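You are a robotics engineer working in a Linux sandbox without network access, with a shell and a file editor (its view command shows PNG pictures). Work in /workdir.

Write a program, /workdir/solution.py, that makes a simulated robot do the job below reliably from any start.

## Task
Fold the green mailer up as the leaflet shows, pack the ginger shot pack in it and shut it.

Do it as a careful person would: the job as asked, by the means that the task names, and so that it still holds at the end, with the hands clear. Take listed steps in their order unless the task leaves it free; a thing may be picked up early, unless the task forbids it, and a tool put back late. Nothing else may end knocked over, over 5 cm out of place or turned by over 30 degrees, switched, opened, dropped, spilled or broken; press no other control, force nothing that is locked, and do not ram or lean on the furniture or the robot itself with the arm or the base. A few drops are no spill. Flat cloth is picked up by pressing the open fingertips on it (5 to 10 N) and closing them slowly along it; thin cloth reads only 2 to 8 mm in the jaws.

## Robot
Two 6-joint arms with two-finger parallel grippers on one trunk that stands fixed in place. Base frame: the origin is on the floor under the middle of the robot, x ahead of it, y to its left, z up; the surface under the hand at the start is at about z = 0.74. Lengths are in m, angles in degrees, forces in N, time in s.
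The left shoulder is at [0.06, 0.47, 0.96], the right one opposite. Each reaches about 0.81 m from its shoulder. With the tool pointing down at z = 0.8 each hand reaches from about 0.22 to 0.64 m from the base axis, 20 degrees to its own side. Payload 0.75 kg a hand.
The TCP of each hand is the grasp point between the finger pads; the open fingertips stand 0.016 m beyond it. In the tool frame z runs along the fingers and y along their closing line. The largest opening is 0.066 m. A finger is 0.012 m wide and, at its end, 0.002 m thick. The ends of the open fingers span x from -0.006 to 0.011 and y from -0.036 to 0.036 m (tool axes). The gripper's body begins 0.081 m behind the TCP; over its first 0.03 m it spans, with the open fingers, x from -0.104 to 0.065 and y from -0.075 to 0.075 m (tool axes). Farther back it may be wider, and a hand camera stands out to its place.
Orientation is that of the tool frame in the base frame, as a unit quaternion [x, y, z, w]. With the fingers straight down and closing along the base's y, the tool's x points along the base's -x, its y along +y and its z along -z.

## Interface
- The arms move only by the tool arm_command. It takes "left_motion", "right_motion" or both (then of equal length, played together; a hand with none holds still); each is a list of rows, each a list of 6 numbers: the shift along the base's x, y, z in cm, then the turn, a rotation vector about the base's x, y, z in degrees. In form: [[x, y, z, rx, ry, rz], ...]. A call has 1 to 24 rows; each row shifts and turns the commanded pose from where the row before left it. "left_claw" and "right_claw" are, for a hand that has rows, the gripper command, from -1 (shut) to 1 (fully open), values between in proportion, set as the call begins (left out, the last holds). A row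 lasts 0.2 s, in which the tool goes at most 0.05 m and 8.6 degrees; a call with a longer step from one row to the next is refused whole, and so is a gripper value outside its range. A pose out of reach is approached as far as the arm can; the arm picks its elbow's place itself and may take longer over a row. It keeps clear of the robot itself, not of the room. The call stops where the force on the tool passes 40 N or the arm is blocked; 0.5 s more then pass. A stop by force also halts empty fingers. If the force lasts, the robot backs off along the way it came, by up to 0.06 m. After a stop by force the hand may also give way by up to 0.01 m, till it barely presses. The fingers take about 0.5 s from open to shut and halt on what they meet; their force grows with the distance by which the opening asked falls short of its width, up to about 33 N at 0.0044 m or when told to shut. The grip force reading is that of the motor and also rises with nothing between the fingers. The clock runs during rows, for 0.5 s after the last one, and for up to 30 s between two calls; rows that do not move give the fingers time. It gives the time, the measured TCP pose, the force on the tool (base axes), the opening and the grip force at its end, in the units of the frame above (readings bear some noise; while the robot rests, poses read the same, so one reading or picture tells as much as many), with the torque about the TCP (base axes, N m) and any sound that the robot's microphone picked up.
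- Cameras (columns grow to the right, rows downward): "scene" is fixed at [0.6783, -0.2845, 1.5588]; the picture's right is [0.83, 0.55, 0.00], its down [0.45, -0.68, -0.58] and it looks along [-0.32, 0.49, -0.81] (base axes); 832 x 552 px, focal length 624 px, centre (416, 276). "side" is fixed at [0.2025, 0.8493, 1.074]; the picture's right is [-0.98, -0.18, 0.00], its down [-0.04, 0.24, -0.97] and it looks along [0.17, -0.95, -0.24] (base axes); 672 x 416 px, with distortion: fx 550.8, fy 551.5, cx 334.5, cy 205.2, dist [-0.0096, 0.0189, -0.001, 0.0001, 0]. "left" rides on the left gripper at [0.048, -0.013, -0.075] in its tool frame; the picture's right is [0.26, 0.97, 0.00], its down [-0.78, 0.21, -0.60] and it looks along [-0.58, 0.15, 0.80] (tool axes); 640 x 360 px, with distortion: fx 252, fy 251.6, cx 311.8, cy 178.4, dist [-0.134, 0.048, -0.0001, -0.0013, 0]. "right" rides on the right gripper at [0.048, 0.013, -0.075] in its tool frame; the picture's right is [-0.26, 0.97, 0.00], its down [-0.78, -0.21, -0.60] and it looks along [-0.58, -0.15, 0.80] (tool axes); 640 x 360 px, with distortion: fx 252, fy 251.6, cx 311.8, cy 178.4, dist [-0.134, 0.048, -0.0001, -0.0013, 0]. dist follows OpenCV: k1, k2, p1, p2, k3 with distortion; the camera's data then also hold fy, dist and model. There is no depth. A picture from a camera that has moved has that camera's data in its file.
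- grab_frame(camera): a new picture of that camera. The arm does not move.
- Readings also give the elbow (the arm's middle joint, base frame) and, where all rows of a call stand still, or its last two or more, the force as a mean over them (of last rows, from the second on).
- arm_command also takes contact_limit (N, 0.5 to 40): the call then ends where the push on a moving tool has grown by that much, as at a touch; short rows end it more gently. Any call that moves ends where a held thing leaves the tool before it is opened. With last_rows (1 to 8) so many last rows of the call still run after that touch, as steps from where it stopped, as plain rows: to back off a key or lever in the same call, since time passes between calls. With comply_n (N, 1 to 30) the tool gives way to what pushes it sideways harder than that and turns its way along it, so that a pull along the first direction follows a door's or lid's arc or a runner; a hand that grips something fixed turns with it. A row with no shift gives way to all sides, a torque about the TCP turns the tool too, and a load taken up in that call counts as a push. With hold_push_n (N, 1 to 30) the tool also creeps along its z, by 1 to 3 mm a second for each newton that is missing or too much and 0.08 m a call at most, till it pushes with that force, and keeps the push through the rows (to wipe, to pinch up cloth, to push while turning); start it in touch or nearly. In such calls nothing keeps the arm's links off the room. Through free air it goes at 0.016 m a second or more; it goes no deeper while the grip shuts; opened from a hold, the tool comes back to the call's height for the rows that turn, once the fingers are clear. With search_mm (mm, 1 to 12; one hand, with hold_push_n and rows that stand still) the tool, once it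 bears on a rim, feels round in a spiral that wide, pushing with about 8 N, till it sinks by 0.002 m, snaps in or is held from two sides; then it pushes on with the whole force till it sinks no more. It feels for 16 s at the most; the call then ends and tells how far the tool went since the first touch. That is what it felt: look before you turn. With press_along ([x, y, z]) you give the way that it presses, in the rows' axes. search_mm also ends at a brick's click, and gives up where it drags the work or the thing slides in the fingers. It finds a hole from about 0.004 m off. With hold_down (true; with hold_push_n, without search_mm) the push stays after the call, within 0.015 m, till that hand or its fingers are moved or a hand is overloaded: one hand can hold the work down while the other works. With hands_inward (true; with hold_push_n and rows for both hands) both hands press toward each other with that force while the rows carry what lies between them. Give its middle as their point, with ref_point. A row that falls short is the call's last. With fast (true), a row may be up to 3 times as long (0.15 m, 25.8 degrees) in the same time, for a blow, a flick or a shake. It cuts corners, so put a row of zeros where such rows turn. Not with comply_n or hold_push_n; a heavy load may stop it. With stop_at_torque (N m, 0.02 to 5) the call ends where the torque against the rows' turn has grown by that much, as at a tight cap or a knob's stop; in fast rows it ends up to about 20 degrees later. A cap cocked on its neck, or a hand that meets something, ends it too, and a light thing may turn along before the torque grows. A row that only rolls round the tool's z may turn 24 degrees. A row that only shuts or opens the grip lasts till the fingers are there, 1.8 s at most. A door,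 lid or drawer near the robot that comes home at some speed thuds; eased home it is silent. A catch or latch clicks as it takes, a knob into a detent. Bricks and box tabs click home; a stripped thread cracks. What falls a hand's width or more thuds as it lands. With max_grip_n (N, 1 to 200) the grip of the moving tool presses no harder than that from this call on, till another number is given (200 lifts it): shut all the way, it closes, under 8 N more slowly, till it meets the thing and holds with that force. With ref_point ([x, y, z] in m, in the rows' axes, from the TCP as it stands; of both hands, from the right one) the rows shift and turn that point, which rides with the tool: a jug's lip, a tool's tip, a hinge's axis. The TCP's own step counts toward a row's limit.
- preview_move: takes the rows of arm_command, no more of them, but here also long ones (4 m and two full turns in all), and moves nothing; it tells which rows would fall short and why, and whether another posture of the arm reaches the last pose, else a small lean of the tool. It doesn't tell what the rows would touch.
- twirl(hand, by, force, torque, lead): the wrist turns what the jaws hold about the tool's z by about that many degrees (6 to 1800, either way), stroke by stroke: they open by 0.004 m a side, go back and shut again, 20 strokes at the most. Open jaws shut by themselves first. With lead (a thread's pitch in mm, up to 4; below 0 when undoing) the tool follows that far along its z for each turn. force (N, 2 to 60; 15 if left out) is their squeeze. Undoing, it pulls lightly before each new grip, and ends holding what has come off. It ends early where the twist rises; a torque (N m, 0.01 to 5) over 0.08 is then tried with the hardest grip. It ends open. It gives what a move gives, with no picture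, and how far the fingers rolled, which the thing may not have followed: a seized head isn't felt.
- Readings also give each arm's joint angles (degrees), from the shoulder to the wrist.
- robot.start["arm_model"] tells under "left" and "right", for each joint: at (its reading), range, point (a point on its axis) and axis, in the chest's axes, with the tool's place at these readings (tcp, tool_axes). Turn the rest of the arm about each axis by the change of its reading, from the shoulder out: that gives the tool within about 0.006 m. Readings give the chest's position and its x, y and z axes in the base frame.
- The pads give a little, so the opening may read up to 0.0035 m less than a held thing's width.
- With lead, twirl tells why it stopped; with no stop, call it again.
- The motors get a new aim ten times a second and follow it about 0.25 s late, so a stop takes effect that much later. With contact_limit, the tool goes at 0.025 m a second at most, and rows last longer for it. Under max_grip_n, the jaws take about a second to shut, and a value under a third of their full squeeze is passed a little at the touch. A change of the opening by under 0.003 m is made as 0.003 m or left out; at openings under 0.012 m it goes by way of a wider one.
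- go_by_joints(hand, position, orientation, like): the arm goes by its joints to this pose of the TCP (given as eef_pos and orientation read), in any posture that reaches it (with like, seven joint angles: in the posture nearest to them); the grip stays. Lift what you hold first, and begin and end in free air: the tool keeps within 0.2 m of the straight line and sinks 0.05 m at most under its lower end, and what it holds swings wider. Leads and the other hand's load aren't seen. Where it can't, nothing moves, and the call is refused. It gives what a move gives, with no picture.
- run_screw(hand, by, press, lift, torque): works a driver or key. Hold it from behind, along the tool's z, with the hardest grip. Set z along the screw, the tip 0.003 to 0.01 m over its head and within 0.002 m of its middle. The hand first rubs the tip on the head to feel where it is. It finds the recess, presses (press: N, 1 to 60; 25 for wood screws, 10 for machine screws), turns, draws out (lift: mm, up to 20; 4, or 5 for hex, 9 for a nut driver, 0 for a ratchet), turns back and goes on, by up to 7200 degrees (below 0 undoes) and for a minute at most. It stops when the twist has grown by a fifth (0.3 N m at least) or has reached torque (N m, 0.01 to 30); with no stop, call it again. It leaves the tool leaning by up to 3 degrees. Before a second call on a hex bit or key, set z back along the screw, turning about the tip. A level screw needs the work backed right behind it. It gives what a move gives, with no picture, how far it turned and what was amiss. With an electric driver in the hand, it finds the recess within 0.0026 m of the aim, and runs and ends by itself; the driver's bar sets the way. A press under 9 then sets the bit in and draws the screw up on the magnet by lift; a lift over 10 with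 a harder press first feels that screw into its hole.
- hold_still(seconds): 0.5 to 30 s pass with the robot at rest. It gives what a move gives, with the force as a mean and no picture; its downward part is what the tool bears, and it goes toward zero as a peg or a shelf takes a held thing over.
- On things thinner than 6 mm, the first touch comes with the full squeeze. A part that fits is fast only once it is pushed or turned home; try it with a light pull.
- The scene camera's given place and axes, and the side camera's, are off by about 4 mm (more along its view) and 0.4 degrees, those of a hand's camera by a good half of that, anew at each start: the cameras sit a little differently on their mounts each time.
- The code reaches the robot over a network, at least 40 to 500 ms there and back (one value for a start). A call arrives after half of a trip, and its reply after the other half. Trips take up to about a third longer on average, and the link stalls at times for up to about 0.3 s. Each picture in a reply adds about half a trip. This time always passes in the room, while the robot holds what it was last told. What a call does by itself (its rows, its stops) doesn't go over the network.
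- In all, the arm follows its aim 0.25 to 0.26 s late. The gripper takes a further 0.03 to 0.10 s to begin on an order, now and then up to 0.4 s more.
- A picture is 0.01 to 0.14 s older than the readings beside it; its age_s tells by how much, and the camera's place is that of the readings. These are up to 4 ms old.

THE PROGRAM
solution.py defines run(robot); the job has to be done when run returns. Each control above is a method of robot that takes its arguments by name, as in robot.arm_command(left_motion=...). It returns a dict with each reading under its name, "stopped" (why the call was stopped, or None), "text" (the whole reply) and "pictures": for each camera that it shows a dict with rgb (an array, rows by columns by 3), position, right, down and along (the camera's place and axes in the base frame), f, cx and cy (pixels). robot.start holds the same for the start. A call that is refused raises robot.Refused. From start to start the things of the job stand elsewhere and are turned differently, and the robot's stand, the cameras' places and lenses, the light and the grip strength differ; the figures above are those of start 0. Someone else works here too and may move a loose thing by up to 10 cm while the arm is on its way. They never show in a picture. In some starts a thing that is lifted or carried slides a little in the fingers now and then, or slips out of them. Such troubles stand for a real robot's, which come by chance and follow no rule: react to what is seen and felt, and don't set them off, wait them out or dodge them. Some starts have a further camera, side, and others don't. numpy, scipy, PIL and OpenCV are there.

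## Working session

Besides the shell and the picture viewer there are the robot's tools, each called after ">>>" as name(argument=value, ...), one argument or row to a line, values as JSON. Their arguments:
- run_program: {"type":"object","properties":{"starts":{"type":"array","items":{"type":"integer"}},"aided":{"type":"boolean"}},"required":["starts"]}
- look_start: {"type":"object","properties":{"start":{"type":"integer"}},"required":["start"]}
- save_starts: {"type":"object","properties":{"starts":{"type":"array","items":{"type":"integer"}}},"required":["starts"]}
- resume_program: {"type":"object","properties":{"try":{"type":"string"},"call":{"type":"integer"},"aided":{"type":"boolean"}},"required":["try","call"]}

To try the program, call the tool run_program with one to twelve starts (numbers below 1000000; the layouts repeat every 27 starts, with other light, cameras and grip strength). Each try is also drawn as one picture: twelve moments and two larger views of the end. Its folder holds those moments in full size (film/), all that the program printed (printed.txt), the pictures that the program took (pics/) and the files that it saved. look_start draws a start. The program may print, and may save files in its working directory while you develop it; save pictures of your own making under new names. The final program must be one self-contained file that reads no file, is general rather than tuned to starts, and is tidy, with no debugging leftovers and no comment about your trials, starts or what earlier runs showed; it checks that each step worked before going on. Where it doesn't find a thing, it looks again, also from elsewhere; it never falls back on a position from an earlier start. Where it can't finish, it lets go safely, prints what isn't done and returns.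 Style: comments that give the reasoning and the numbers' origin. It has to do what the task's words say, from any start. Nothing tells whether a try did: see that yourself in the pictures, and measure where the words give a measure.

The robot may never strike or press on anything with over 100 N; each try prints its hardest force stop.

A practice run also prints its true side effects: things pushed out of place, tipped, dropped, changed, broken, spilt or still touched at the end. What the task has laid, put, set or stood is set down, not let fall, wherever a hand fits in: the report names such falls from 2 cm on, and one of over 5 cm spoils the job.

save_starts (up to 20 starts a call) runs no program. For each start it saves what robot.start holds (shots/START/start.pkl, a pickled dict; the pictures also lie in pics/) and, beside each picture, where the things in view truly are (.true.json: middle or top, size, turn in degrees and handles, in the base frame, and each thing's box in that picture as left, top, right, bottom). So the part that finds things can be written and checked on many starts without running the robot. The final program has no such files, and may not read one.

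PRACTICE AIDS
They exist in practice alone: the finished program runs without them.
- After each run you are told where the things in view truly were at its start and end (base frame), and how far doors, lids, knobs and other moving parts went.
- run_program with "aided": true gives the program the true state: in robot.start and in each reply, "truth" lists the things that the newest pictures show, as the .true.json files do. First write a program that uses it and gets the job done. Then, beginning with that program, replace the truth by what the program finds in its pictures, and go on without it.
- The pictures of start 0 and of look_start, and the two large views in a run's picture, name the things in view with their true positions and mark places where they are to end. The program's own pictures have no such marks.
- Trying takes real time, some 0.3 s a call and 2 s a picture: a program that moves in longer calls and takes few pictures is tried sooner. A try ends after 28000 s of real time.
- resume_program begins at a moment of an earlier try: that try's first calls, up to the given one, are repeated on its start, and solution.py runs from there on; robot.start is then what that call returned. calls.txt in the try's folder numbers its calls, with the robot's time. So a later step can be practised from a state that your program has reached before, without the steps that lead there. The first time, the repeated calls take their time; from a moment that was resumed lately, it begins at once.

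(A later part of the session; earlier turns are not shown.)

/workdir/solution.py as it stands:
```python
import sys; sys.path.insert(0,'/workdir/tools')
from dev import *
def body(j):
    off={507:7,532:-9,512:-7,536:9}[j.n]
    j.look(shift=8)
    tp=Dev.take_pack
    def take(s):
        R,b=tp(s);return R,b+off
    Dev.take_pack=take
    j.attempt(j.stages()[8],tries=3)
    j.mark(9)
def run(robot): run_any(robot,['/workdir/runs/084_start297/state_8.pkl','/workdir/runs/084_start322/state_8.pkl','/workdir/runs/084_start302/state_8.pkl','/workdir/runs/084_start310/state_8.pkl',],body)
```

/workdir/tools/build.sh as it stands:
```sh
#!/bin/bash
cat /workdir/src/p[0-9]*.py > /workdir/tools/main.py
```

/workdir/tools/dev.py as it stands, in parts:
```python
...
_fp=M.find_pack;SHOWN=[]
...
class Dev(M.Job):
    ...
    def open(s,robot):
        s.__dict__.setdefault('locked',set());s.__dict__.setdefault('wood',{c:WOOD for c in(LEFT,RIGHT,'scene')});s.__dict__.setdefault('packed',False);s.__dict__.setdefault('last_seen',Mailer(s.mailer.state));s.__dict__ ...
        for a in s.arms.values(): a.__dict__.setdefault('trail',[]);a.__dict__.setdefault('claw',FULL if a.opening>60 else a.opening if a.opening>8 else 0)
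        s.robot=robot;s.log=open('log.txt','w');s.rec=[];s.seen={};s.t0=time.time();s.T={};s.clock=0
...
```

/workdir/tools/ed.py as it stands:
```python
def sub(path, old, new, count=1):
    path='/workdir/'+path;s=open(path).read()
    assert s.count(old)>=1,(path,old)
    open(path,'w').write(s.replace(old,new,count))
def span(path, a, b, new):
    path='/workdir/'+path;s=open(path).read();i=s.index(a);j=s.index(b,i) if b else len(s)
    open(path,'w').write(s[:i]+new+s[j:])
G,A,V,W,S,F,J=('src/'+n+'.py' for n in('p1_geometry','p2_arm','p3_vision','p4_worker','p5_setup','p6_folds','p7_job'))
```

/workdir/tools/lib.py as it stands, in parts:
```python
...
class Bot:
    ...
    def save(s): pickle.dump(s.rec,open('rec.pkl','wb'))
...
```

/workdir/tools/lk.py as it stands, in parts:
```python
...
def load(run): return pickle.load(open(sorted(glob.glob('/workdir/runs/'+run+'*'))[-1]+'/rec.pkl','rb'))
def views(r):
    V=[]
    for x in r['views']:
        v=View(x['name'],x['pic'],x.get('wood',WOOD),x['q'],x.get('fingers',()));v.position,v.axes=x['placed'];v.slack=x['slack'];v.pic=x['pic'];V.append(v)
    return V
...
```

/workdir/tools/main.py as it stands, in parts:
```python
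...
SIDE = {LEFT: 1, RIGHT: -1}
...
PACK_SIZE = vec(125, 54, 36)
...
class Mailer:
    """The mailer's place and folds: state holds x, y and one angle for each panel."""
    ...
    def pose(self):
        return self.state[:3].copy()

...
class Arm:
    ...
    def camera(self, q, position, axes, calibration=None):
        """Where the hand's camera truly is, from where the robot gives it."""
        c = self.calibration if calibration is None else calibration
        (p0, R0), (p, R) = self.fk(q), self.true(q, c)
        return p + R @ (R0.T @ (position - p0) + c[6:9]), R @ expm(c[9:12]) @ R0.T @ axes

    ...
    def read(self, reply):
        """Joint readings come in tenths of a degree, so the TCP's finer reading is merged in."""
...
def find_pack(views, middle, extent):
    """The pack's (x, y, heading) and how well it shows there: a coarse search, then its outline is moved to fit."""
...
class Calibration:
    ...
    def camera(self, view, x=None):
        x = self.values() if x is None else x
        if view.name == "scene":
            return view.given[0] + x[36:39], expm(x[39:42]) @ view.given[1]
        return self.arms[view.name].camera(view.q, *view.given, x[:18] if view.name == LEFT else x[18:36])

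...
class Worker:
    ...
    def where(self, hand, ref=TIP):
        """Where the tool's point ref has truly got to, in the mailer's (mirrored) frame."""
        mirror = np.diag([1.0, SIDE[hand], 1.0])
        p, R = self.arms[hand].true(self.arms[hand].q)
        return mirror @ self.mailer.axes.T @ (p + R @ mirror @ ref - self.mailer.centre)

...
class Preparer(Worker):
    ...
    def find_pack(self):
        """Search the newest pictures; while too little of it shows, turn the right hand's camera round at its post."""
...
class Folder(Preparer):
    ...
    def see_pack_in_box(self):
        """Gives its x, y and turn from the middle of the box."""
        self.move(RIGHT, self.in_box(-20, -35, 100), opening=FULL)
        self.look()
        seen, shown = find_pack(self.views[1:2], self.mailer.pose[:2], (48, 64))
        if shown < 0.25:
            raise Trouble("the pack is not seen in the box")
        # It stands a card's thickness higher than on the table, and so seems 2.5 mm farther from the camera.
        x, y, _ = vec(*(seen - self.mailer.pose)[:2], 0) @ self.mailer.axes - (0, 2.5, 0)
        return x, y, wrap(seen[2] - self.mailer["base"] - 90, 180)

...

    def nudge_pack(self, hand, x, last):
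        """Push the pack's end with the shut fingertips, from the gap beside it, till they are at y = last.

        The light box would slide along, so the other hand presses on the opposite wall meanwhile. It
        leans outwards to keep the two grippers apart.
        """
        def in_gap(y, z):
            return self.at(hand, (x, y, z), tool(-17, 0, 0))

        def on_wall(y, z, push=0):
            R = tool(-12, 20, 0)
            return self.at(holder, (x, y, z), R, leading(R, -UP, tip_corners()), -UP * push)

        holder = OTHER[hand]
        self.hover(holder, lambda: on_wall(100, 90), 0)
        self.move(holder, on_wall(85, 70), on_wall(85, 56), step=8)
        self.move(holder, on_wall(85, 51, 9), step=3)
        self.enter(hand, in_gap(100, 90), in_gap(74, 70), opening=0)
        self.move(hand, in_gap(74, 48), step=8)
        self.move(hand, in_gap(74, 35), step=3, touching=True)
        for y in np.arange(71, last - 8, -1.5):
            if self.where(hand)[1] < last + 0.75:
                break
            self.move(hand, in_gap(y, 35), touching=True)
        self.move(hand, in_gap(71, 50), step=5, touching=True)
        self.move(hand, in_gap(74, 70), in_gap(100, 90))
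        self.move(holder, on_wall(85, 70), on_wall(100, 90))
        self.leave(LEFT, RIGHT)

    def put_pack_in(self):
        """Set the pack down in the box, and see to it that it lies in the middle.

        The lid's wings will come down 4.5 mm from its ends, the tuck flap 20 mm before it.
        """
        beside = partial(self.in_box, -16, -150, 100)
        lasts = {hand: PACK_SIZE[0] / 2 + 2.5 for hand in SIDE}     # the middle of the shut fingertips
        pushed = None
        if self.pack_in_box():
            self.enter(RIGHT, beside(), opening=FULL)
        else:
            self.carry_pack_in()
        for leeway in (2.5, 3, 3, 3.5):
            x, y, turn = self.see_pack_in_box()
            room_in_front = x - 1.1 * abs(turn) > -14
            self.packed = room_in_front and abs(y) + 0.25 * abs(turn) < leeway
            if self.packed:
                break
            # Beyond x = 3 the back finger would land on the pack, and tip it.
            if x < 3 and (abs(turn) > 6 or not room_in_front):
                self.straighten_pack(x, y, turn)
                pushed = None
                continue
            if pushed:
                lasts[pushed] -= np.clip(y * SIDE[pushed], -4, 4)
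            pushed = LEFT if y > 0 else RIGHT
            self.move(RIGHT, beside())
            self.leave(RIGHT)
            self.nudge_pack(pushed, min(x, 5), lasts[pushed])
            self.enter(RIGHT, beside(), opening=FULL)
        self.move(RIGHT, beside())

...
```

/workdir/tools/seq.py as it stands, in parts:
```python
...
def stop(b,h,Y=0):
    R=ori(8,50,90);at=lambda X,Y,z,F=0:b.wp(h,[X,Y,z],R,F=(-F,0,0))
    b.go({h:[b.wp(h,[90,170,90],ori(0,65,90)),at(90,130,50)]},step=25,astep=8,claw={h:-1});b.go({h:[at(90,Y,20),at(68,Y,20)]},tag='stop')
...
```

```bash
cd /workdir; for d in $(ls -d runs/* | tail -2); do echo $d; grep -v "^\. \|SHOWN" $d/log.txt | cut -c1-150 | tail -50; done
```

```text
runs/097_start297
L 510  360,0,-0 err -1.0,-1.4,0.3 doubt 0.018 Rtop=90/83 Rinner=89/96
PACK 263,-142,-16 err 0.7,0.8,0.3
  511 enter:906 r(-9,205,135) e(-1,-0,0) w66/0 | -1,-1,0 front=90 back=89 Lbe=89 Lfe=89 Louter=89 Ltop=89 Linner=90 Rbe=89 Rfe=89 Router=89 Rtop=83 Ri
TOOK 265,-143,-195 err 2.3,-0.1,0.7 w 53.3 lean 0 beyond 0.8
  518 carry_pack_in:1727 r(-94,147,41) e(0,2,-4) w53/8 | -1,-1,0 pack(-96,-144,37,74,t1) inhand(3,1,4)
  520 carry_pack_in:1728 r(-9,-7,89) e(1,1,-3) w53/8 | -1,-1,0 pack(-8,7,85,-1,t14) inhand(1,1,4)
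  521 carry_pack_in:1730 r(-4,-5,39) e(1,3,-5) w53/8 | -1,-1,0 pack(-2,6,35,-1,t14) inhand(1,1,4)
  522 set_pack_down:1719 r(-2,-8,31) e(1,1,-0) w53/8 | -0,-0,1 pack(-2,8,27,-1,t14) inhand(1,1,4)
  523 release_pack:1204 r(-0,-8,30) e(3,1,-1) w61/0 | -3,0,1 pack(3,7,21,-1,t0) inhand(1,2,9)
L 528 see_pack_in_box:1736 359,0,1 err -2.0,0.0,0.2 doubt 0.011 Lwing=4/1 Rtop=90/83 Rinner=89/96
SEEN 528 2.6,6.6,-0.9 true 2.6,7.3,-1.4
L 536 nudge_pack:1769 358,1,1 err -0.9,-0.7,0.2 doubt 0.010 Rtop=90/83 Rinner=89/96
  538 nudge_pack:1771 r(6,83,53) e(-1,0,-0) w0/22 | -1,-2,0 pack(3,7,21,-1,t0)
  546 nudge_pack:1778 l(3,67,35) e(1,0,0) w0/22 | -1,-2,0 pack(4,5,21,-1,t0)
  547 nudge_pack:1778 l(4,64,35) e(1,-1,0) w0/22 | -1,-2,0 pack(4,3,21,-1,t0)
  550 nudge_pack:1781 r(6,98,92) e(-1,-0,-0) w0/23 | -2,-4,-0 pack(4,3,21,-1,t0)
L 558 see_pack_in_box:1736 357,-2,0 err -2.0,-1.1,0.2 doubt 0.009 Rtop=90/83 Rinner=89/96
SEEN 558 3.5,1.0,-0.9 true 3.8,2.9,-1.0
  559 put_pack_in:1814 r(-16,148,101) e(-1,-2,1) w66/0 | -2,-1,0
L 564 stand_by:1973 357,-1,-0 err -1.4,-1.8,0.4 doubt 0.018 Rtop=90/83 Rinner=89/96
== 9 call 564 clock 999 real 134
== end call 564 clock 999 real 134
runs/098_start322
L 535  354,-1,-0 err -0.5,0.1,0.5 doubt 0.012 Ltop=90/87 Linner=89/92 Rtop=90/93 Rinner=89/86
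PACK 276,-276,-90 err -0.0,-0.7,0.4
  536 enter:906 r(-9,205,135) e(-0,-0,-0) w66/0 | -1,0,0 front=90 back=89 Lbe=89 Lfe=89 Louter=89 Ltop=87 Linner=92 Rbe=89 Rfe=89 Router=89 Rtop=93 Ri
  542 grip_pack:1103 r(-78,274,22) e(-2,-1,-1) w53/10 | -1,0,0 pack(-81,-274,18,0,t0) inhand(0,2,4)
TOOK 276,-275,-90 err 3.4,-0.5,0.3 w 53.3 lean 0 beyond 0.6
  543 carry_pack_in:1727 r(-79,274,43) e(-3,-1,-2) w53/10 | -1,0,0 pack(-82,-274,39,0,t0) inhand(0,2,4)
  STOP 544 carry_pack_in:1728 stopped in row 7 (right hand): the held thing left the tool; the commanded pose is now the measured one
  544 carry_pack_in:1728 r(-32,233,73) e(0,-0,0) w17/0 | -1,0,0 pack(-65,-261,18,-1,t0)
TROUBLE 544 Trouble('the pack has slipped out of the fingers')
L 553 stand_by:1973 354,-1,-0 err -0.7,-0.0,0.5 doubt 0.012 Ltop=90/87 Linner=89/92 Rtop=90/93 Rinner=89/86
PACK 289,-263,-91 err 0.3,-1.0,0.2
  560 grip_pack:1103 r(-65,262,23) e(-1,-0,-0) w53/10 | -1,0,0 pack(-67,-261,18,-2,t0) inhand(-0,1,5)
TOOK 289,-262,-91 err 2.6,-0.5,0.9 w 53.3 lean 0 beyond 0.2
  561 carry_pack_in:1727 r(-65,262,42) e(-1,0,-3) w53/10 | -1,0,0 pack(-67,-262,38,-2,t0) inhand(0,1,4)
  562 carry_pack_in:1728 r(-12,9,86) e(-2,-0,-6) w53/10 | -1,-0,0 pack(-11,-9,81,-1,t15) inhand(0,1,6)
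  563 carry_pack_in:1730 r(-7,10,38) e(-2,1,-6) w53/10 | -1,-0,0 pack(-6,-10,33,-1,t15) inhand(0,1,5)
  564 set_pack_down:1719 r(-3,7,32) e(-1,-1,1) w53/11 | -2,1,0 pack(-1,-9,27,-0,t14) inhand(1,0,5)
  565 release_pack:1204 r(-1,7,29) e(1,-2,-2) w61/0 | -6,1,0 pack(6,-9,21,-1,t0) inhand(2,1,8)
  566 set_pack_down:1721 r(-18,6,87) e(-2,-2,-3) w61/0 | -9,-0,-1 pack(5,-9,21,-1,t0)
L 570 see_pack_in_box:1736 346,-1,-1 err -0.7,0.2,0.2 doubt 0.012 Ltop=90/87 Linner=89/92 Rtop=90/93 Rinner=89/86
SEEN 570 6.5,-8.6,-0.5 true 5.1,-8.9,-0.7
  571 put_pack_in:1810 r(-17,150,99) e(-1,0,-1) w66/0 | -1,0,0
L 578 nudge_pack:1769 347,-2,-2 err -0.7,0.6,0.6 doubt 0.014 Ltop=90/87 Linner=89/92 Rtop=90/93 Rinner=89/86
  585 nudge_pack:1778 r(5,71,37) e(0,-0,2) w0/16 | -1,0,0 pack(7,-7,21,-1,t0)
  587 nudge_pack:1778 r(6,69,36) e(1,1,1) w0/16 | -1,0,0 pack(7,-5,21,0,t0)
  589 nudge_pack:1778 r(7,66,36) e(2,1,1) w0/16 | -1,0,0 pack(8,-2,21,0,t0)
L 601 see_pack_in_box:1736 346,-2,-1 err -0.7,0.8,0.0 doubt 0.021 Ltop=90/87 Linner=89/92 Rtop=90/93 Rinner=89/86
SEEN 601 9.5,-0.2,-0.4 true 7.9,-0.9,0.3
L 607 stand_by:1973 346,-1,-2 err -0.3,-0.3,0.4 doubt 0.020 Ltop=90/87 Linner=89/92 Rtop=90/93 Rinner=89/86
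== 9 call 607 clock 1126 real 149
== end call 607 clock 1126 real 149
```

```bash
cd /workdir; grep -n "^def find_pack" -A52 src/p3_vision.py; cat tools/lk.py | head -30; python3 - <<'E'
import glob,os
for d in sorted(glob.glob('/workdir/runs/*')):
    if os.path.exists(d+'/rec.pkl') and os.path.exists(d+'/log.txt'):
        L=[l for l in open(d+'/log.txt') if l.startswith('L ') and ('put_pack_in' in l or 'see_pack' in l) and 'err  ' not in l]
        if L: print(d[-12:],len(L),end='; ')
E
```

```text
258:def find_pack(views, middle, extent):
259-    """The pack's (x, y, heading) and how well it shows there: a coarse search, then its outline is moved to fit."""
260-    points = pack_points(20)
261-
262-    def score(shifts, turn):
263-        placed = shifts[:, None] + points @ yaw(turn).T
264-        return sum((2 * view.sample(view.yellow, placed).astype(int) - view.sample(view.wood, placed)).sum(1)
265-                   for view in views)
266-
267-    def overlap(pose):
268-        return sum(view.pack[view.hull(pack_corners(pose))].sum() for view in views)
269-
270-    pose = search(score, (*middle, 0), (*extent, 90), (16, 16, 15), rounds=2)
271-    best = overlap(pose)
272-    for step in (6, 6, 6, 3, 3, 3, 1.5, 1.5, 0.7, 0.7):
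273-        # Along, across, round its middle and round either end.
274-        for along, across, turn in np.array([(1, 0, 0), (0, 1, 0), (0, 0, 1), (0, 0.5, 0.5), (0, 0.5, -0.5)]) * step:
275-            move = yaw(pose[2]) @ vec(along, across, turn)
276-            for moved in (pose + move, pose - move):
277-                best, pose = max((best, pose), (overlap(moved), moved), key=lambda pair: pair[0])
278-    return pose, pack_shown(views, pose)
279-
280-
281-Sample = namedtuple("Sample", "view blank position axes whiten")
282-
283-
284-class Calibration:
285-    """Finds the errors of the arms and of the scene camera from pictures of the flat blank.
286-
287-    Each picture tells where its camera is relative to the blank. The blank's place is unknown
288-    too, once for each place where it has lain.
289-    """
290-
291-    SCENE_SPREAD = np.repeat([5, 0.008], 3)
292-    SLOP = np.repeat([0.5, 0.003], 3)       # what the arms' error model leaves unexplained
293-
294-    def __init__(self, arms):
295-        self.arms, self.scene = arms, np.zeros(6)
296-        self.blanks, self.samples = [], []
297-
298-    def values(self):
299-        return np.concatenate([self.arms[LEFT].calibration, self.arms[RIGHT].calibration, self.scene, *self.blanks])
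300-
301-    def adopt(self, x):
302-        self.arms[LEFT].calibration, self.arms[RIGHT].calibration, self.scene = x[:18], x[18:36], x[36:42]
303-        self.blanks = list(x[42:].reshape(-1, 3))
304-
305-    def camera(self, view, x=None):
306-        x = self.values() if x is None else x
307-        if view.name == "scene":
308-            return view.given[0] + x[36:39], expm(x[39:42]) @ view.given[1]
309-        return self.arms[view.name].camera(view.q, *view.given, x[:18] if view.name == LEFT else x[18:36])
310-
"""lk.py run call [call..] : the look's pictures with the fitted (cyan) model; wrong pixels red"""
import sys,glob,pickle;sys.path.insert(0,'/workdir/tools')
from dev import *
import vis
def load(run): return pickle.load(open(sorted(glob.glob('/workdir/runs/'+run+'*'))[-1]+'/rec.pkl','rb'))
def views(r):
    V=[]
    for x in r['views']:
        v=View(x['name'],x['pic'],x.get('wood',WOOD),x['q'],x.get('fingers',()));v.position,v.axes=x['placed'];v.slack=x['slack'];v.pic=x['pic'];V.append(v)
    return V
def tile(v,m,edges=False):
    im=vis.overlay(vis.undist(v,v.pic),v,m,edges=edges);im[(v.cover(m.faces(v.position))>0)&(v.card<0)]=(0,0,255)
    return vis.crop(im,v,m.centre+UP*50,460,400,1.0) if v.name=='scene' else cv2.resize(im[30:-30,30:-30],(648,400),interpolation=cv2.INTER_AREA)
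if __name__=='__main__':
    rec=load(sys.argv[1]);rows=[]
    for n in map(int,sys.argv[2:]):
        r=[r for r in rec if r['n']==n][0];V=views(r);m=Mailer(r['after']);fit(V,m,np.full(19,1e-3),reaches=(2,1,.5))
        print(n,[(v.name,g(v.votes(m))) for v in V]);rows.append(vis.label(np.hstack([tile(v,m) for v in V]),n))
    vis.sheet(rows,1)
/066_start11 1; /067_start13 1; /067_start19 2; s/067_start3 1; s/067_start5 1; s/071_start1 1; /071_start10 1; /071_start22 1; /071_start25 1; s/071_start4 1; s/071_start6 2; s/071_start8 1; s/071_start9 2; 074_start124 1; 074_start128 1; 074_start129 1; 074_start131 2; 074_start132 1; 074_start134 1; 077_start163 1; 077_start165 1; 077_start167 2; 077_start168 1; 077_start170 1; 077_start171 1; 077_start175 1; 077_start181 1; 077_start184 1; 077_start187 1; 083_start166 1; 083_start172 1; 083_start211 2; 083_start219 1; 083_start227 1; 083_start235 1; 083_start239 1; 083_start240 1; 083_start245 3; 083_start252 1; 083_start258 2; 083_start268 1; 084_start297 1; 084_start298 1; 084_start299 1; 084_start301 1; 084_start302 1; 084_start303 1; 084_start304 1; 084_start305 1; 084_start309 1; 084_start310 1; 084_start316 1; 084_start322 1; 087_start297 1; 088_start302 1; 089_start310 1; 090_start322 1; 091_start297 4; 092_start322 4; 093_start297 1; 094_start322 1; 095_start297 4; 097_start297 2; 098_start322 2; 
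```

```bash
cd /workdir; grep -n "^def pack_corners" -A22 src/*.py | cut -d- -f3- | head -40; cat > tools/seen_test.py <<'E'
import sys,glob,pickle,io;sys.path.insert(0,'/workdir/tools')
from lk import *
out=[]
for d in sorted(glob.glob('/workdir/runs/0[789]*')):
    try: rec=pickle.load(open(d+'/rec.pkl','rb'))
    except Exception: continue
    for r in rec:
        if not('put_pack_in' in r['tag'] or 'see_pack' in r['tag']) or not r.get('pack'): continue
        try:
            V=views(r);m=Mailer(r['after']);fit(V,m,np.full(19,1e-3),reaches=(2,1,.5))
        except Exception as e: print(d,e);continue
        T=Mailer(r['true']);t=r['pack'];tr=((np.array(t['centre'])*1000-T.centre)@T.axes)[:2]
        if t['tilt']>2 or norm(tr)>30: continue
        row=list(tr)
        for vs in([V[1]],[V[0]],[V[2]],V):
            for v in vs: v.position=v.position-UP*3
            seen,shown=_fp(vs,m.pose[:2],(48,64)) if 0 else M.find_pack(vs,m.pose[:2],(48,64))
            for v in vs: v.position=v.position+UP*3
            row+=[*((vec(*(seen-m.pose)[:2],0)@m.axes)[:2]-tr),shown]
        seen,shown=M.find_pack([V[1]],m.pose[:2],(48,64));row+=[*((vec(*(seen-m.pose)[:2],0)@m.axes)[:2]-tr-(0,2.5))]
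        out.append(row)
out=np.array(out);np.save('/tmp/seen.npy',out);np.set_printoptions(precision=2)
print(len(out));print(np.median(out,0));print(out.std(0));print(np.percentile(out,[3,97],axis=0))
E
timeout 570 python3 tools/seen_test.py
```

```text
src/p3_vision.py:236:def pack_corners(pose):
    return pack_points(200) @ yaw(pose[2]).T + vec(*pose[:2], 0)


def pack_shown(views, pose):
    """The share of the pack's outline that yellow fills in the best view, less wood's share in the worst.

    It is 0.5 to 0.75 where the pack is seen whole, and under 0.3 for a sliver or another yellow thing.
    """
    shares = [(0, 0)]
    for view in views:
        mask = view.hull(pack_corners(pose))
        if mask.sum() > 300:
            area = cv2.contourArea(cv2.convexHull(view.project(pack_corners(pose))[0].astype(np.float32)))
            shares.append((view.yellow[mask].sum() / area, view.wood[mask].sum() / area))
    return np.max(shares, 0) @ (1, -1)


def same_place(a, b):
    return norm(a[:2] - b[:2]) < 30 and abs(wrap(a[2] - b[2], 180)) < 15


def find_pack(views, middle, extent):
78
[  3.66   0.09  -0.47   1.52   0.73  -1.86 -35.4    0.65   0.09 -28.53   0.19  -0.81   1.05   0.68   0.35  -0.38]
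[ 2.31  4.84  0.91  0.68  0.05  1.99  5.2   0.02 23.65 32.61  0.26  0.95  0.77  0.04  0.97  0.71]
[[ -0.95 -12.6   -2.26   0.24   0.62  -3.98 -44.1    0.61 -57.48 -88.3   -0.06  -2.46  -0.58   0.61  -1.38  -1.75]
 [  8.58   7.37   0.98   2.82   0.75   2.39 -22.88   0.69  32.28  25.46   0.63   0.79   2.21   0.73   2.12   0.75]]
```

```bash
cd /workdir; python3 - <<'E'
import sys; sys.path.insert(0,'/workdir/tools')
from ed import *
sub(F,"and so seems 2.5 mm farther from the camera.","and so seems 2 mm farther from the camera.")
sub(F,"@ self.mailer.axes - (0, 2.5, 0)","@ self.mailer.axes - (0, 2, 0)")
sub(F,'''    def nudge_pack(self, hand, x, last):
        """Push the pack's end with the shut fingertips, from the gap beside it, till they are at y = last.
''','''    def nudge_pack(self, hand, x, stop):
        """Push the pack's end with the shut fingertips, from the gap beside it, till they are at y = stop.
''')
sub(F,'''        for y in np.arange(71, last - 8, -1.5):
            if self.where(hand)[1] < last + 0.75:''','''        # The joints stick and slip, so the way goes in short steps and by the readings.
        for y in np.arange(71, stop - 8, -1.5):
            if self.where(hand)[1] < stop + 0.75:''')
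sub(F,'''        lasts = {hand: PACK_SIZE[0] / 2 + 2.5 for hand in SIDE}     # the middle of the shut fingertips
''','''        stops = {hand: PACK_SIZE[0] / 2 + 2.5 for hand in SIDE}     # the shut fingertips are 5 mm thick
''')
sub(F,'''            if pushed:
                lasts[pushed] -= np.clip(y * SIDE[pushed], -4, 4)''','''            if pushed:      # what the last push has left is that hand's error
                stops[pushed] -= np.clip(y * SIDE[pushed], -4, 4)''')
sub(F,"min(x, 5), lasts[pushed])","min(x, 5), stops[pushed])")
E
tools/build.sh; cp tools/main.py solution.py; cp tools/main.py tools/final_099.py; rm -rf tools/src_099; cp -r src tools/src_099; awk 'length>120' solution.py | head; python3 -c "import ast;ast.parse(open('solution.py').read())"; grep -n "open(\|truth\|pickle" solution.py
```

```text
(no output)
```

>>> run_program(
  starts=[417,418,419,420,421,422,423,424,425,426,427,428],
)

```text
start 417: the program ran to its end; ended at 1315 s after 663 calls; force stops 0; side effects: none; picture: runs/099_start417/film.png
truly, at the start (base frame, m): green mailer middle [0.324, 0.113, 0.741], turned -63.0 degrees; ginger shot pack middle [0.34, -0.195, 0.758], turned 172.0 degrees; green mailer inside top [0.328, 0.115, 0.743], turned -63.0 degrees; green mailer left lid wing middle [0.417, 0.266, 0.741], turned to 0.0 degrees (shut 90.0, open 0.0); green mailer tuck flap middle [0.522, 0.215, 0.741], turned to 0.0 degrees (shut 90.0, open 0.0); green mailer lid middle [0.459, 0.182, 0.741], turned to -0.0 degrees (shut 90.0, open 0.0); green mailer left back ear middle [0.342, 0.243, 0.741], turned to 0.0 degrees (shut 90.0, open 0.0); green mailer back wall middle [0.392, 0.148, 0.741], turned to -0.0 degrees (shut 90.0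, open 0.0); lolly stick middle [0.585, 0.517, 0.797], turned -90.0 degrees; green mailer right front ear middle [0.307, -0.017, 0.741], turned to -0.0 degrees (shut 90.0, open 0.0); green mailer right inner wall middle [0.401, -0.035, 0.741], turned to 0.0 degrees (shut 90.0, open 0.0); green mailer right lid wing middle [0.503, 0.099, 0.741], turned to 0.0 degrees (shut 90.0, open 0.0); green mailer right wall top middle [0.389, -0.012, 0.741], turned to 0.0 degrees (shut 90.0, open 0.0); green mailer right outer wall middle [0.376, 0.013, 0.741], turned to -0.0 degrees (shut 90.0, open 0.0); green mailer left outer wall middle [0.273, 0.213, 0.741], turned to -0.0 degrees (shut 90.0, open 0.0); green mailer left wall top middle [0.26, 0.237, 0.741], turned to 0.0 degrees (shut 90.0, open 0.0)
truly, at the end (base frame, m): green mailer middle [0.356, -0.01, 0.741], turned -96.0 degrees; ginger shot pack middle [0.358, -0.009, 0.761], turned -97.0 degrees; green mailer inside top [0.36, -0.01, 0.743], turned -96.0 degrees; green mailer right wall top middle [0.348, -0.095, 0.789], turned to 93.7 degrees (shut 90.0, open 0.0); green mailer left wall top middle [0.365, 0.075, 0.789], turned to 90.5 degrees (shut 90.0, open 0.0); green mailer right outer wall middle [0.347, -0.098, 0.766], turned to 89.4 degrees (shut 90.0, open 0.0); green mailer right back ear middle [0.377, -0.098, 0.764], turned to 89.5 degrees (shut 90.0, open 0.0); green mailer left outer wall middle [0.366, 0.078, 0.766], turned to 89.4 degrees (shut 90.0, open 0.0); green mailer left front ear middle [0.335, 0.078, 0.764], turned to 89.4 degrees (shut 90.0, open 0.0); green mailer right inner wall middle [0.348, -0.091, 0.765], turned to 85.5 degrees (shut 90.0, open 0.0); green mailer right lid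 wing middle [0.349, -0.083, 0.77], turned to 103.1 degrees (shut 90.0, open 0.0); green mailer right front ear middle [0.318, -0.092, 0.764], turned to 89.4 degrees (shut 90.0, open 0.0); green mailer left inner wall middle [0.365, 0.071, 0.766], turned to 88.7 degrees (shut 90.0, open 0.0); green mailer left lid wing middle [0.364, 0.063, 0.77], turned to 102.0 degrees (shut 90.0, open 0.0); kale wad middle [0.381, -0.35, 0.764], turned -85.0 degrees; green mailer left back ear middle [0.394, 0.072, 0.764], turned to 89.4 degrees (shut 90.0, open 0.0)
truly, parts that move: green mailer left lid wing turns from 90 (shut) to 0 (open) degrees: 0 at the start, 0 to 172 on the way, 102 at the end; green mailer tuck flap turns from 90 (shut) to 0 (open) degrees: 0 at the start, 0 to 117.1 on the way, 88.1 at the end; green mailer lid turns from 90 (shut) to 0 (open) degrees: -0 at the start, -1.4 to 91.4 on the way, 91.4 at the end; green mailer left back ear turns from 90 (shut) to 0 (open) degrees: 0 at the start, -23.8 to 146.2 on the way, 89.4 at the end; green mailer back wall turns from 90 (shut) to 0 (open) degrees: -0 at the start, -0 to 146.3 on the way, 91.3 at the end; green mailer right front ear turns from 90 (shut) to 0 (open) degrees: -0 at the start, -7.2 to 147.3 on the way, 89.4 at the end; green mailer right inner wall turns from 90 (shut) to 0 (open) degrees: 0 at the start, 0 to 99.2 on the way, 85.5 at the end; green mailer right lid wing turns from 90 (shut) to 0 (open) degrees: 0 at the start, 0 to 172 on the way, 103.1 at the end
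The mailer is folded, packed and shut.

start 418: the program ran to its end; ended at 1301 s after 636 calls; force stops 0; side effects: none; picture: runs/099_start418/film.png
truly, at the start (base frame, m): green mailer middle [0.339, 0.064, 0.741], turned -103.0 degrees; ginger shot pack middle [0.548, -0.167, 0.758], turned -60.0 degrees; green mailer inside top [0.343, 0.063, 0.743], turned -103.0 degrees; green mailer left outer wall middle [0.364, 0.174, 0.741], turned to -0.0 degrees (shut 90.0, open 0.0); green mailer left wall top middle [0.37, 0.2, 0.741], turned to 0.0 degrees (shut 90.0, open 0.0); green mailer left back ear middle [0.436, 0.153, 0.741], turned to 0.0 degrees (shut 90.0, open 0.0); green mailer left inner wall middle [0.375, 0.227, 0.741], turned to 0.0 degrees (shut 90.0, open 0.0); green mailer left front ear middle [0.289, 0.185, 0.741], turned to -0.0 degrees (shut 90.0, open 0.0); green mailer back wall middle [0.414, 0.047, 0.741], turned to -0.0 degrees (shut 90.0, open 0.0); green mailer left lid wing middle [0.509, 0.123, 0.741], turned to 0.0 degrees (shut 90.0, open 0.0); green mailer front wall middle [0.265, 0.08, 0.741], turned to 0.0 degrees (shut 90.0, open 0.0); green mailer lid middle [0.487, 0.031, 0.741], turned to -0.0 degrees (shut 90.0, open 0.0); green mailer right inner wall middle [0.303, -0.099, 0.741], turned to 0.0 degrees (shut 90.0, open 0.0); green mailer right wall top middle [0.309, -0.073, 0.741], turned to 0.0 degrees (shut 90.0, open 0.0); green mailer right outer wall middle [0.315, -0.046, 0.741], turned to 0.0 degrees (shut 90.0, open 0.0); green mailer right back ear middle [0.389, -0.057, 0.741], turned to 0.0 degrees (shut 90.0, open 0.0)
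truly, at the end (base frame, m): green mailer middle [0.352, 0.007, 0.741], turned -100.0 degrees; ginger shot pack middle [0.355, 0.006, 0.761], turned -98.0 degrees; green mailer inside top [0.356, 0.007, 0.743], turned -100.0 degrees; green mailer right wall top middle [0.338, -0.077, 0.789], turned to 94.4 degrees (shut 90.0, open 0.0); green mailer left wall top middle [0.366, 0.091, 0.789], turned to 91.3 degrees (shut 90.0, open 0.0); green mailer right outer wall middle [0.337, -0.08, 0.766], turned to 89.4 degrees (shut 90.0, open 0.0); green mailer left front ear middle [0.336, 0.096, 0.764], turned to 89.4 degrees (shut 90.0, open 0.0); green mailer right back ear middle [0.367, -0.082, 0.764], turned to 89.5 degrees (shut 90.0, open 0.0); pineapple cube middle [0.36, -0.325, 0.764], turned -111.0 degrees; green mailer left outer wall middle [0.367, 0.095, 0.766], turned to 89.4 degrees (shut 90.0, open 0.0); green mailer right inner wall middle [0.338, -0.073, 0.765], turned to 84.8 degrees (shut 90.0, open 0.0); green mailer right lid wing middle [0.339, -0.065, 0.77], turned to 102.9 degrees (shut 90.0, open 0.0); green mailer left inner wall middle [0.366, 0.088, 0.766], turned to 87.8 degrees (shut 90.0, open 0.0); green mailer right front ear middle [0.308, -0.072, 0.764], turned to 89.4 degrees (shut 90.0, open 0.0); kale wad middle [0.431, -0.3, 0.764], turned -85.0 degrees; green mailer left lid wing middle [0.364, 0.08, 0.77], turned to 101.7 degrees (shut 90.0, open 0.0)
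truly, parts that move: green mailer left outer wall turns from 90 (shut) to 0 (open) degrees: -0 at the start, -0 to 90.6 on the way, 89.4 at the end; green mailer left wall top turns from 90 (shut) to 0 (open) degrees: 0 at the start, 0 to 99.7 on the way, 91.3 at the end; green mailer left back ear turns from 90 (shut) to 0 (open) degrees: 0 at the start, -20.9 to 147 on the way, 89.5 at the end; green mailer left inner wall turns from 90 (shut) to 0 (open) degrees: 0 at the start, 0 to 99.8 on the way, 87.8 at the end; green mailer left front ear turns from 90 (shut) to 0 (open) degrees: -0 at the start, -14.5 to 148.4 on the way, 89.4 at the end; green mailer back wall turns from 90 (shut) to 0 (open) degrees: -0 at the start, -0 to 145.3 on the way, 91.5 at the end; green mailer left lid wing turns from 90 (shut) to 0 (open) degrees: 0 at the start, 0 to 172 on the way, 101.7 at the end; green mailer front wall turns from 90 (shut) to 0 (open) degrees: 0 at the start, 0 to 141.4 on the way, 89.1 at the end
The mailer is folded, packed and shut.

start 419: the program ran to its end; ended at 1274 s after 642 calls; force stops 0; side effects: none; picture: runs/099_start419/film.png
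truly, at the start (base frame, m): green mailer middle [0.332, -0.045, 0.741], turned -83.0 degrees; ginger shot pack middle [0.639, -0.229, 0.758], turned -149.0 degrees; green mailer inside top [0.336, -0.044, 0.743], turned -83.0 degrees; green mailer right inner wall middle [0.351, -0.21, 0.741], turned to 0.0 degrees (shut 90.0, open 0.0); green mailer right wall top middle [0.348, -0.184, 0.741], turned to 0.0 degrees (shut 90.0, open 0.0); pineapple cube middle [0.41, -0.375, 0.764], turned -111.0 degrees; green mailer right outer wall middle [0.345, -0.156, 0.741], turned to 0.0 degrees (shut 90.0, open 0.0); kale wad middle [0.481, -0.35, 0.764], turned -85.0 degrees; green mailer right back ear middle [0.419, -0.143, 0.741], turned to 0.0 degrees (shut 90.0, open 0.0); green mailer left wall top middle [0.316, 0.094, 0.741], turned to 0.0 degrees (shut 90.0, open 0.0); green mailer left outer wall middle [0.319, 0.067, 0.741], turned to -0.0 degrees (shut 90.0, open 0.0); green mailer left inner wall middle [0.313, 0.121, 0.741], turned to 0.0 degrees (shut 90.0, open 0.0); green mailer left back ear middle [0.395, 0.071, 0.741], turned to 0.0 degrees (shut 90.0, open 0.0); green mailer right front ear middle [0.27, -0.16, 0.741], turned to -0.0 degrees (shut 90.0, open 0.0); green mailer left front ear middle [0.245, 0.054, 0.741], turned to -0.0 degrees (shut 90.0, open 0.0); kale wad middle [0.477, -0.407, 0.764], turned -98.0 degrees
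truly, at the end (base frame, m): green mailer middle [0.367, 0.006, 0.741], turned -94.0 degrees; ginger shot pack middle [0.371, 0.006, 0.761], turned -93.0 degrees; green mailer inside top [0.371, 0.006, 0.743], turned -94.0 degrees; green mailer left wall top middle [0.373, 0.091, 0.789], turned to 91.3 degrees (shut 90.0, open 0.0); green mailer right wall top middle [0.362, -0.079, 0.789], turned to 94.2 degrees (shut 90.0, open 0.0); green mailer left outer wall middle [0.373, 0.094, 0.766], turned to 89.4 degrees (shut 90.0, open 0.0); green mailer right outer wall middle [0.361, -0.082, 0.766], turned to 89.4 degrees (shut 90.0, open 0.0); green mailer left front ear middle [0.342, 0.093, 0.764], turned to 89.4 degrees (shut 90.0, open 0.0); green mailer left inner wall middle [0.372, 0.087, 0.766], turned to 87.8 degrees (shut 90.0, open 0.0); green mailer right inner wall middle [0.362, -0.075, 0.765], turned to 84.9 degrees (shut 90.0, open 0.0); green mailer right front ear middle [0.331, -0.077, 0.764], turned to 89.4 degrees (shut 90.0, open 0.0); green mailer right back ear middle [0.391, -0.081, 0.764], turned to 89.5 degrees (shut 90.0, open 0.0); green mailer left lid wing middle [0.372, 0.079, 0.77], turned to 101.7 degrees (shut 90.0, open 0.0); green mailer right lid wing middle [0.362, -0.067, 0.77], turned to 103.4 degrees (shut 90.0, open 0.0); green mailer left back ear middle [0.402, 0.089, 0.763], turned to 89.5 degrees (shut 90.0, open 0.0); pineapple cube middle [0.41, -0.375, 0.764], turned -111.0 degrees
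truly, parts that move: green mailer right inner wall turns from 90 (shut) to 0 (open) degrees: 0 at the start, 0 to 99.2 on the way, 84.9 at the end; green mailer right wall top turns from 90 (shut) to 0 (open) degrees: 0 at the start, -0.2 to 99.7 on the way, 94.2 at the end; green mailer right outer wall turns from 90 (shut) to 0 (open) degrees: 0 at the start, 0 to 90.6 on the way, 89.4 at the end; green mailer right back ear turns from 90 (shut) to 0 (open) degrees: 0 at the start, -26 to 151.4 on the way, 89.5 at the end; green mailer left wall top turns from 90 (shut) to 0 (open) degrees: 0 at the start, 0 to 98.5 on the way, 91.3 at the end; green mailer left outer wall turns from 90 (shut) to 0 (open) degrees: -0 at the start, -1.2 to 90.6 on the way, 89.4 at the end; green mailer left inner wall turns from 90 (shut) to 0 (open) degrees: 0 at the start, 0 to 109.8 on the way, 87.8 at the end; green mailer left back ear turns from 90 (shut) to 0 (open) degrees: 0 at the start, -26 to 148.4 on the way, 89.5 at the end
The mailer is folded, packed and shut.

start 420: the program ran to its end; ended at 1205 s after 633 calls; force stops 0; side effects: none; picture: runs/099_start420/film.png
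truly, at the start (base frame, m): green mailer middle [0.388, 0.069, 0.741], turned -118.0 degrees; ginger shot pack middle [0.48, -0.217, 0.758], turned 104.0 degrees; green mailer inside top [0.392, 0.068, 0.743], turned -118.0 degrees; green mailer front wall middle [0.321, 0.106, 0.741], turned to 0.0 degrees (shut 90.0, open 0.0); green mailer right inner wall middle [0.309, -0.077, 0.741], turned to 0.0 degrees (shut 90.0, open 0.0); green mailer left front ear middle [0.373, 0.2, 0.741], turned to -0.0 degrees (shut 90.0, open 0.0); green mailer right wall top middle [0.322, -0.054, 0.741], turned to 0.0 degrees (shut 90.0, open 0.0); green mailer right back ear middle [0.403, -0.061, 0.741], turned to 0.0 degrees (shut 90.0, open 0.0); green mailer right outer wall middle [0.335, -0.03, 0.741], turned to 0.0 degrees (shut 90.0, open 0.0); green mailer left outer wall middle [0.441, 0.169, 0.741], turned to -0.0 degrees (shut 90.0, open 0.0); green mailer left wall top middle [0.454, 0.193, 0.741], turned to 0.0 degrees (shut 90.0, open 0.0); green mailer right front ear middle [0.271, 0.01, 0.741], turned to -0.0 degrees (shut 90.0, open 0.0); green mailer right lid wing middle [0.478, -0.086, 0.741], turned to 0.0 degrees (shut 90.0, open 0.0); green mailer left inner wall middle [0.467, 0.216, 0.741], turned to 0.0 degrees (shut 90.0, open 0.0); kale wad middle [0.431, -0.35, 0.764], turned -85.0 degrees; pineapple cube middle [0.36, -0.375, 0.764], turned -111.0 degrees
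truly, at the end (base frame, m): green mailer middle [0.36, 0.004, 0.741], turned -95.0 degrees; ginger shot pack middle [0.363, 0.002, 0.761], turned 84.0 degrees; green mailer inside top [0.364, 0.003, 0.743], turned -95.0 degrees; green mailer right wall top middle [0.353, -0.081, 0.789], turned to 94.1 degrees (shut 90.0, open 0.0); green mailer left wall top middle [0.367, 0.089, 0.789], turned to 93.5 degrees (shut 90.0, open 0.0); green mailer right outer wall middle [0.352, -0.084, 0.766], turned to 89.4 degrees (shut 90.0, open 0.0); green mailer left outer wall middle [0.368, 0.092, 0.766], turned to 89.4 degrees (shut 90.0, open 0.0); green mailer left front ear middle [0.337, 0.091, 0.764], turned to 89.4 degrees (shut 90.0, open 0.0); green mailer right inner wall middle [0.353, -0.077, 0.765], turned to 85.1 degrees (shut 90.0, open 0.0); green mailer right back ear middle [0.382, -0.084, 0.763], turned to 89.5 degrees (shut 90.0, open 0.0); green mailer left inner wall middle [0.367, 0.085, 0.765], turned to 85.7 degrees (shut 90.0, open 0.0); green mailer right front ear middle [0.322, -0.078, 0.764], turned to 89.4 degrees (shut 90.0, open 0.0); green mailer left lid wing middle [0.366, 0.077, 0.77], turned to 101.6 degrees (shut 90.0, open 0.0); green mailer right lid wing middle [0.353, -0.069, 0.77], turned to 103.4 degrees (shut 90.0, open 0.0); green mailer left back ear middle [0.397, 0.086, 0.763], turned to 89.5 degrees (shut 90.0, open 0.0); kale wad middle [0.431, -0.35, 0.764], turned -85.0 degrees
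truly, parts that move: green mailer front wall turns from 90 (shut) to 0 (open) degrees: 0 at the start, 0 to 139.9 on the way, 89.1 at the end; green mailer right inner wall turns from 90 (shut) to 0 (open) degrees: 0 at the start, 0 to 100.6 on the way, 85.1 at the end; green mailer left front ear turns from 90 (shut) to 0 (open) degrees: -0 at the start, -11.3 to 146 on the way, 89.4 at the end; green mailer right wall top turns from 90 (shut) to 0 (open) degrees: 0 at the start, -0.2 to 98.6 on the way, 94.1 at the end; green mailer right back ear turns from 90 (shut) to 0 (open) degrees: 0 at the start, -11.4 to 152.2 on the way, 89.5 at the end; green mailer right outer wall turns from 90 (shut) to 0 (open) degrees: 0 at the start, -0.1 to 90.6 on the way, 89.4 at the end; green mailer left outer wall turns from 90 (shut) to 0 (open) degrees: -0 at the start, -0 to 90.6 on the way, 89.4 at the end; green mailer left wall top turns from 90 (shut) to 0 (open) degrees: 0 at the start, 0 to 98.5 on the way, 93.5 at the end
The mailer is folded, packed and shut.

start 421: the program ran to its end; ended at 1143 s after 641 calls; force stops 0; side effects: none; picture: runs/099_start421/film.png
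truly, at the start (base frame, m): green mailer middle [0.362, -0.027, 0.741], turned -96.0 degrees; ginger shot pack middle [0.538, -0.243, 0.758], turned -98.0 degrees; green mailer inside top [0.366, -0.028, 0.743], turned -96.0 degrees; green mailer left front ear middle [0.299, 0.087, 0.741], turned to -0.0 degrees (shut 90.0, open 0.0); kale wad middle [0.381, -0.35, 0.764], turned -85.0 degrees; green mailer front wall middle [0.287, -0.019, 0.741], turned to 0.0 degrees (shut 90.0, open 0.0); green mailer left outer wall middle [0.374, 0.084, 0.741], turned to -0.0 degrees (shut 90.0, open 0.0); green mailer right inner wall middle [0.345, -0.193, 0.741], turned to 0.0 degrees (shut 90.0, open 0.0); green mailer left wall top middle [0.377, 0.112, 0.741], turned to 0.0 degrees (shut 90.0, open 0.0); green mailer right wall top middle [0.348, -0.166, 0.741], turned to 0.0 degrees (shut 90.0, open 0.0); pineapple cube middle [0.31, -0.375, 0.764], turned -111.0 degrees; green mailer left inner wall middle [0.38, 0.138, 0.741], turned to 0.0 degrees (shut 90.0, open 0.0); green mailer right outer wall middle [0.351, -0.139, 0.741], turned to 0.0 degrees (shut 90.0, open 0.0); green mailer right back ear middle [0.426, -0.142, 0.741], turned to 0.0 degrees (shut 90.0, open 0.0); kale wad middle [0.377, -0.407, 0.764], turned -98.0 degrees; green mailer right front ear middle [0.276, -0.126, 0.741], turned to -0.0 degrees (shut 90.0, open 0.0)
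truly, at the end (base frame, m): green mailer middle [0.359, 0.008, 0.741], turned -97.0 degrees; ginger shot pack middle [0.361, 0.007, 0.761], turned -98.0 degrees; green mailer inside top [0.363, 0.007, 0.743], turned -97.0 degrees; green mailer left wall top middle [0.369, 0.093, 0.789], turned to 94.1 degrees (shut 90.0, open 0.0); green mailer right wall top middle [0.35, -0.077, 0.789], turned to 93.6 degrees (shut 90.0, open 0.0); green mailer left front ear middle [0.339, 0.096, 0.764], turned to 89.4 degrees (shut 90.0, open 0.0); green mailer left outer wall middle [0.37, 0.096, 0.766], turned to 89.4 degrees (shut 90.0, open 0.0); green mailer right outer wall middle [0.349, -0.08, 0.766], turned to 89.4 degrees (shut 90.0, open 0.0); green mailer left inner wall middle [0.369, 0.089, 0.765], turned to 85.1 degrees (shut 90.0, open 0.0); green mailer right back ear middle [0.379, -0.08, 0.763], turned to 89.5 degrees (shut 90.0, open 0.0); green mailer left lid wing middle [0.368, 0.081, 0.77], turned to 101.4 degrees (shut 90.0, open 0.0); green mailer right inner wall middle [0.35, -0.073, 0.765], turned to 85.5 degrees (shut 90.0, open 0.0); green mailer right lid wing middle [0.351, -0.065, 0.77], turned to 103.4 degrees (shut 90.0, open 0.0); green mailer right front ear middle [0.319, -0.073, 0.764], turned to 89.4 degrees (shut 90.0, open 0.0); green mailer left back ear middle [0.398, 0.089, 0.763], turned to 89.5 degrees (shut 90.0, open 0.0); kale wad middle [0.381, -0.35, 0.764], turned -85.0 degrees
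truly, parts that move: green mailer left front ear turns from 90 (shut) to 0 (open) degrees: -0 at the start, -13.8 to 145 on the way, 89.4 at the end; green mailer front wall turns from 90 (shut) to 0 (open) degrees: 0 at the start, 0 to 141.1 on the way, 89 at the end; green mailer left outer wall turns from 90 (shut) to 0 (open) degrees: -0 at the start, -0 to 90.6 on the way, 89.4 at the end; green mailer right inner wall turns from 90 (shut) to 0 (open) degrees: 0 at the start, 0 to 97.1 on the way, 85.5 at the end; green mailer left wall top turns from 90 (shut) to 0 (open) degrees: 0 at the start, 0 to 99.9 on the way, 94.1 at the end; green mailer right wall top turns from 90 (shut) to 0 (open) degrees: 0 at the start, -0.2 to 99.1 on the way, 93.6 at the end; green mailer left inner wall turns from 90 (shut) to 0 (open) degrees: 0 at the start, 0 to 105.9 on the way, 85.1 at the end; green mailer right outer wall turns from 90 (shut) to 0 (open) degrees: 0 at the start, 0 to 90.7 on the way, 89.4 at the end
The mailer is folded, packed and shut.

start 422: the program ran to its end; ended at 1331 s after 679 calls; force stops 0; side effects: none; picture: runs/099_start422/film.png
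truly, at the start (base frame, m): green mailer middle [0.297, 0.07, 0.741], turned -89.0 degrees; ginger shot pack middle [0.436, -0.109, 0.758], turned 72.0 degrees; green mailer inside top [0.301, 0.07, 0.743], turned -89.0 degrees; green mailer right inner wall middle [0.301, -0.097, 0.741], turned to 0.0 degrees (shut 90.0, open 0.0); green mailer right wall top middle [0.3, -0.07, 0.741], turned to 0.0 degrees (shut 90.0, open 0.0); green mailer left outer wall middle [0.295, 0.182, 0.741], turned to -0.0 degrees (shut 90.0, open 0.0); green mailer right outer wall middle [0.3, -0.043, 0.741], turned to -0.0 degrees (shut 90.0, open 0.0); green mailer right back ear middle [0.375, -0.036, 0.741], turned to 0.0 degrees (shut 90.0, open 0.0); green mailer left back ear middle [0.37, 0.179, 0.741], turned to 0.0 degrees (shut 90.0, open 0.0); green mailer left wall top middle [0.295, 0.21, 0.741], turned to 0.0 degrees (shut 90.0, open 0.0); kale wad middle [0.381, -0.25, 0.764], turned -85.0 degrees; green mailer back wall middle [0.374, 0.071, 0.741], turned to -0.0 degrees (shut 90.0, open 0.0); green mailer left inner wall middle [0.294, 0.237, 0.741], turned to 0.0 degrees (shut 90.0, open 0.0); green mailer left front ear middle [0.22, 0.176, 0.741], turned to -0.0 degrees (shut 90.0, open 0.0); pineapple cube middle [0.31, -0.275, 0.764], turned -111.0 degrees; green mailer right front ear middle [0.224, -0.039, 0.741], turned to -0.0 degrees (shut 90.0, open 0.0)
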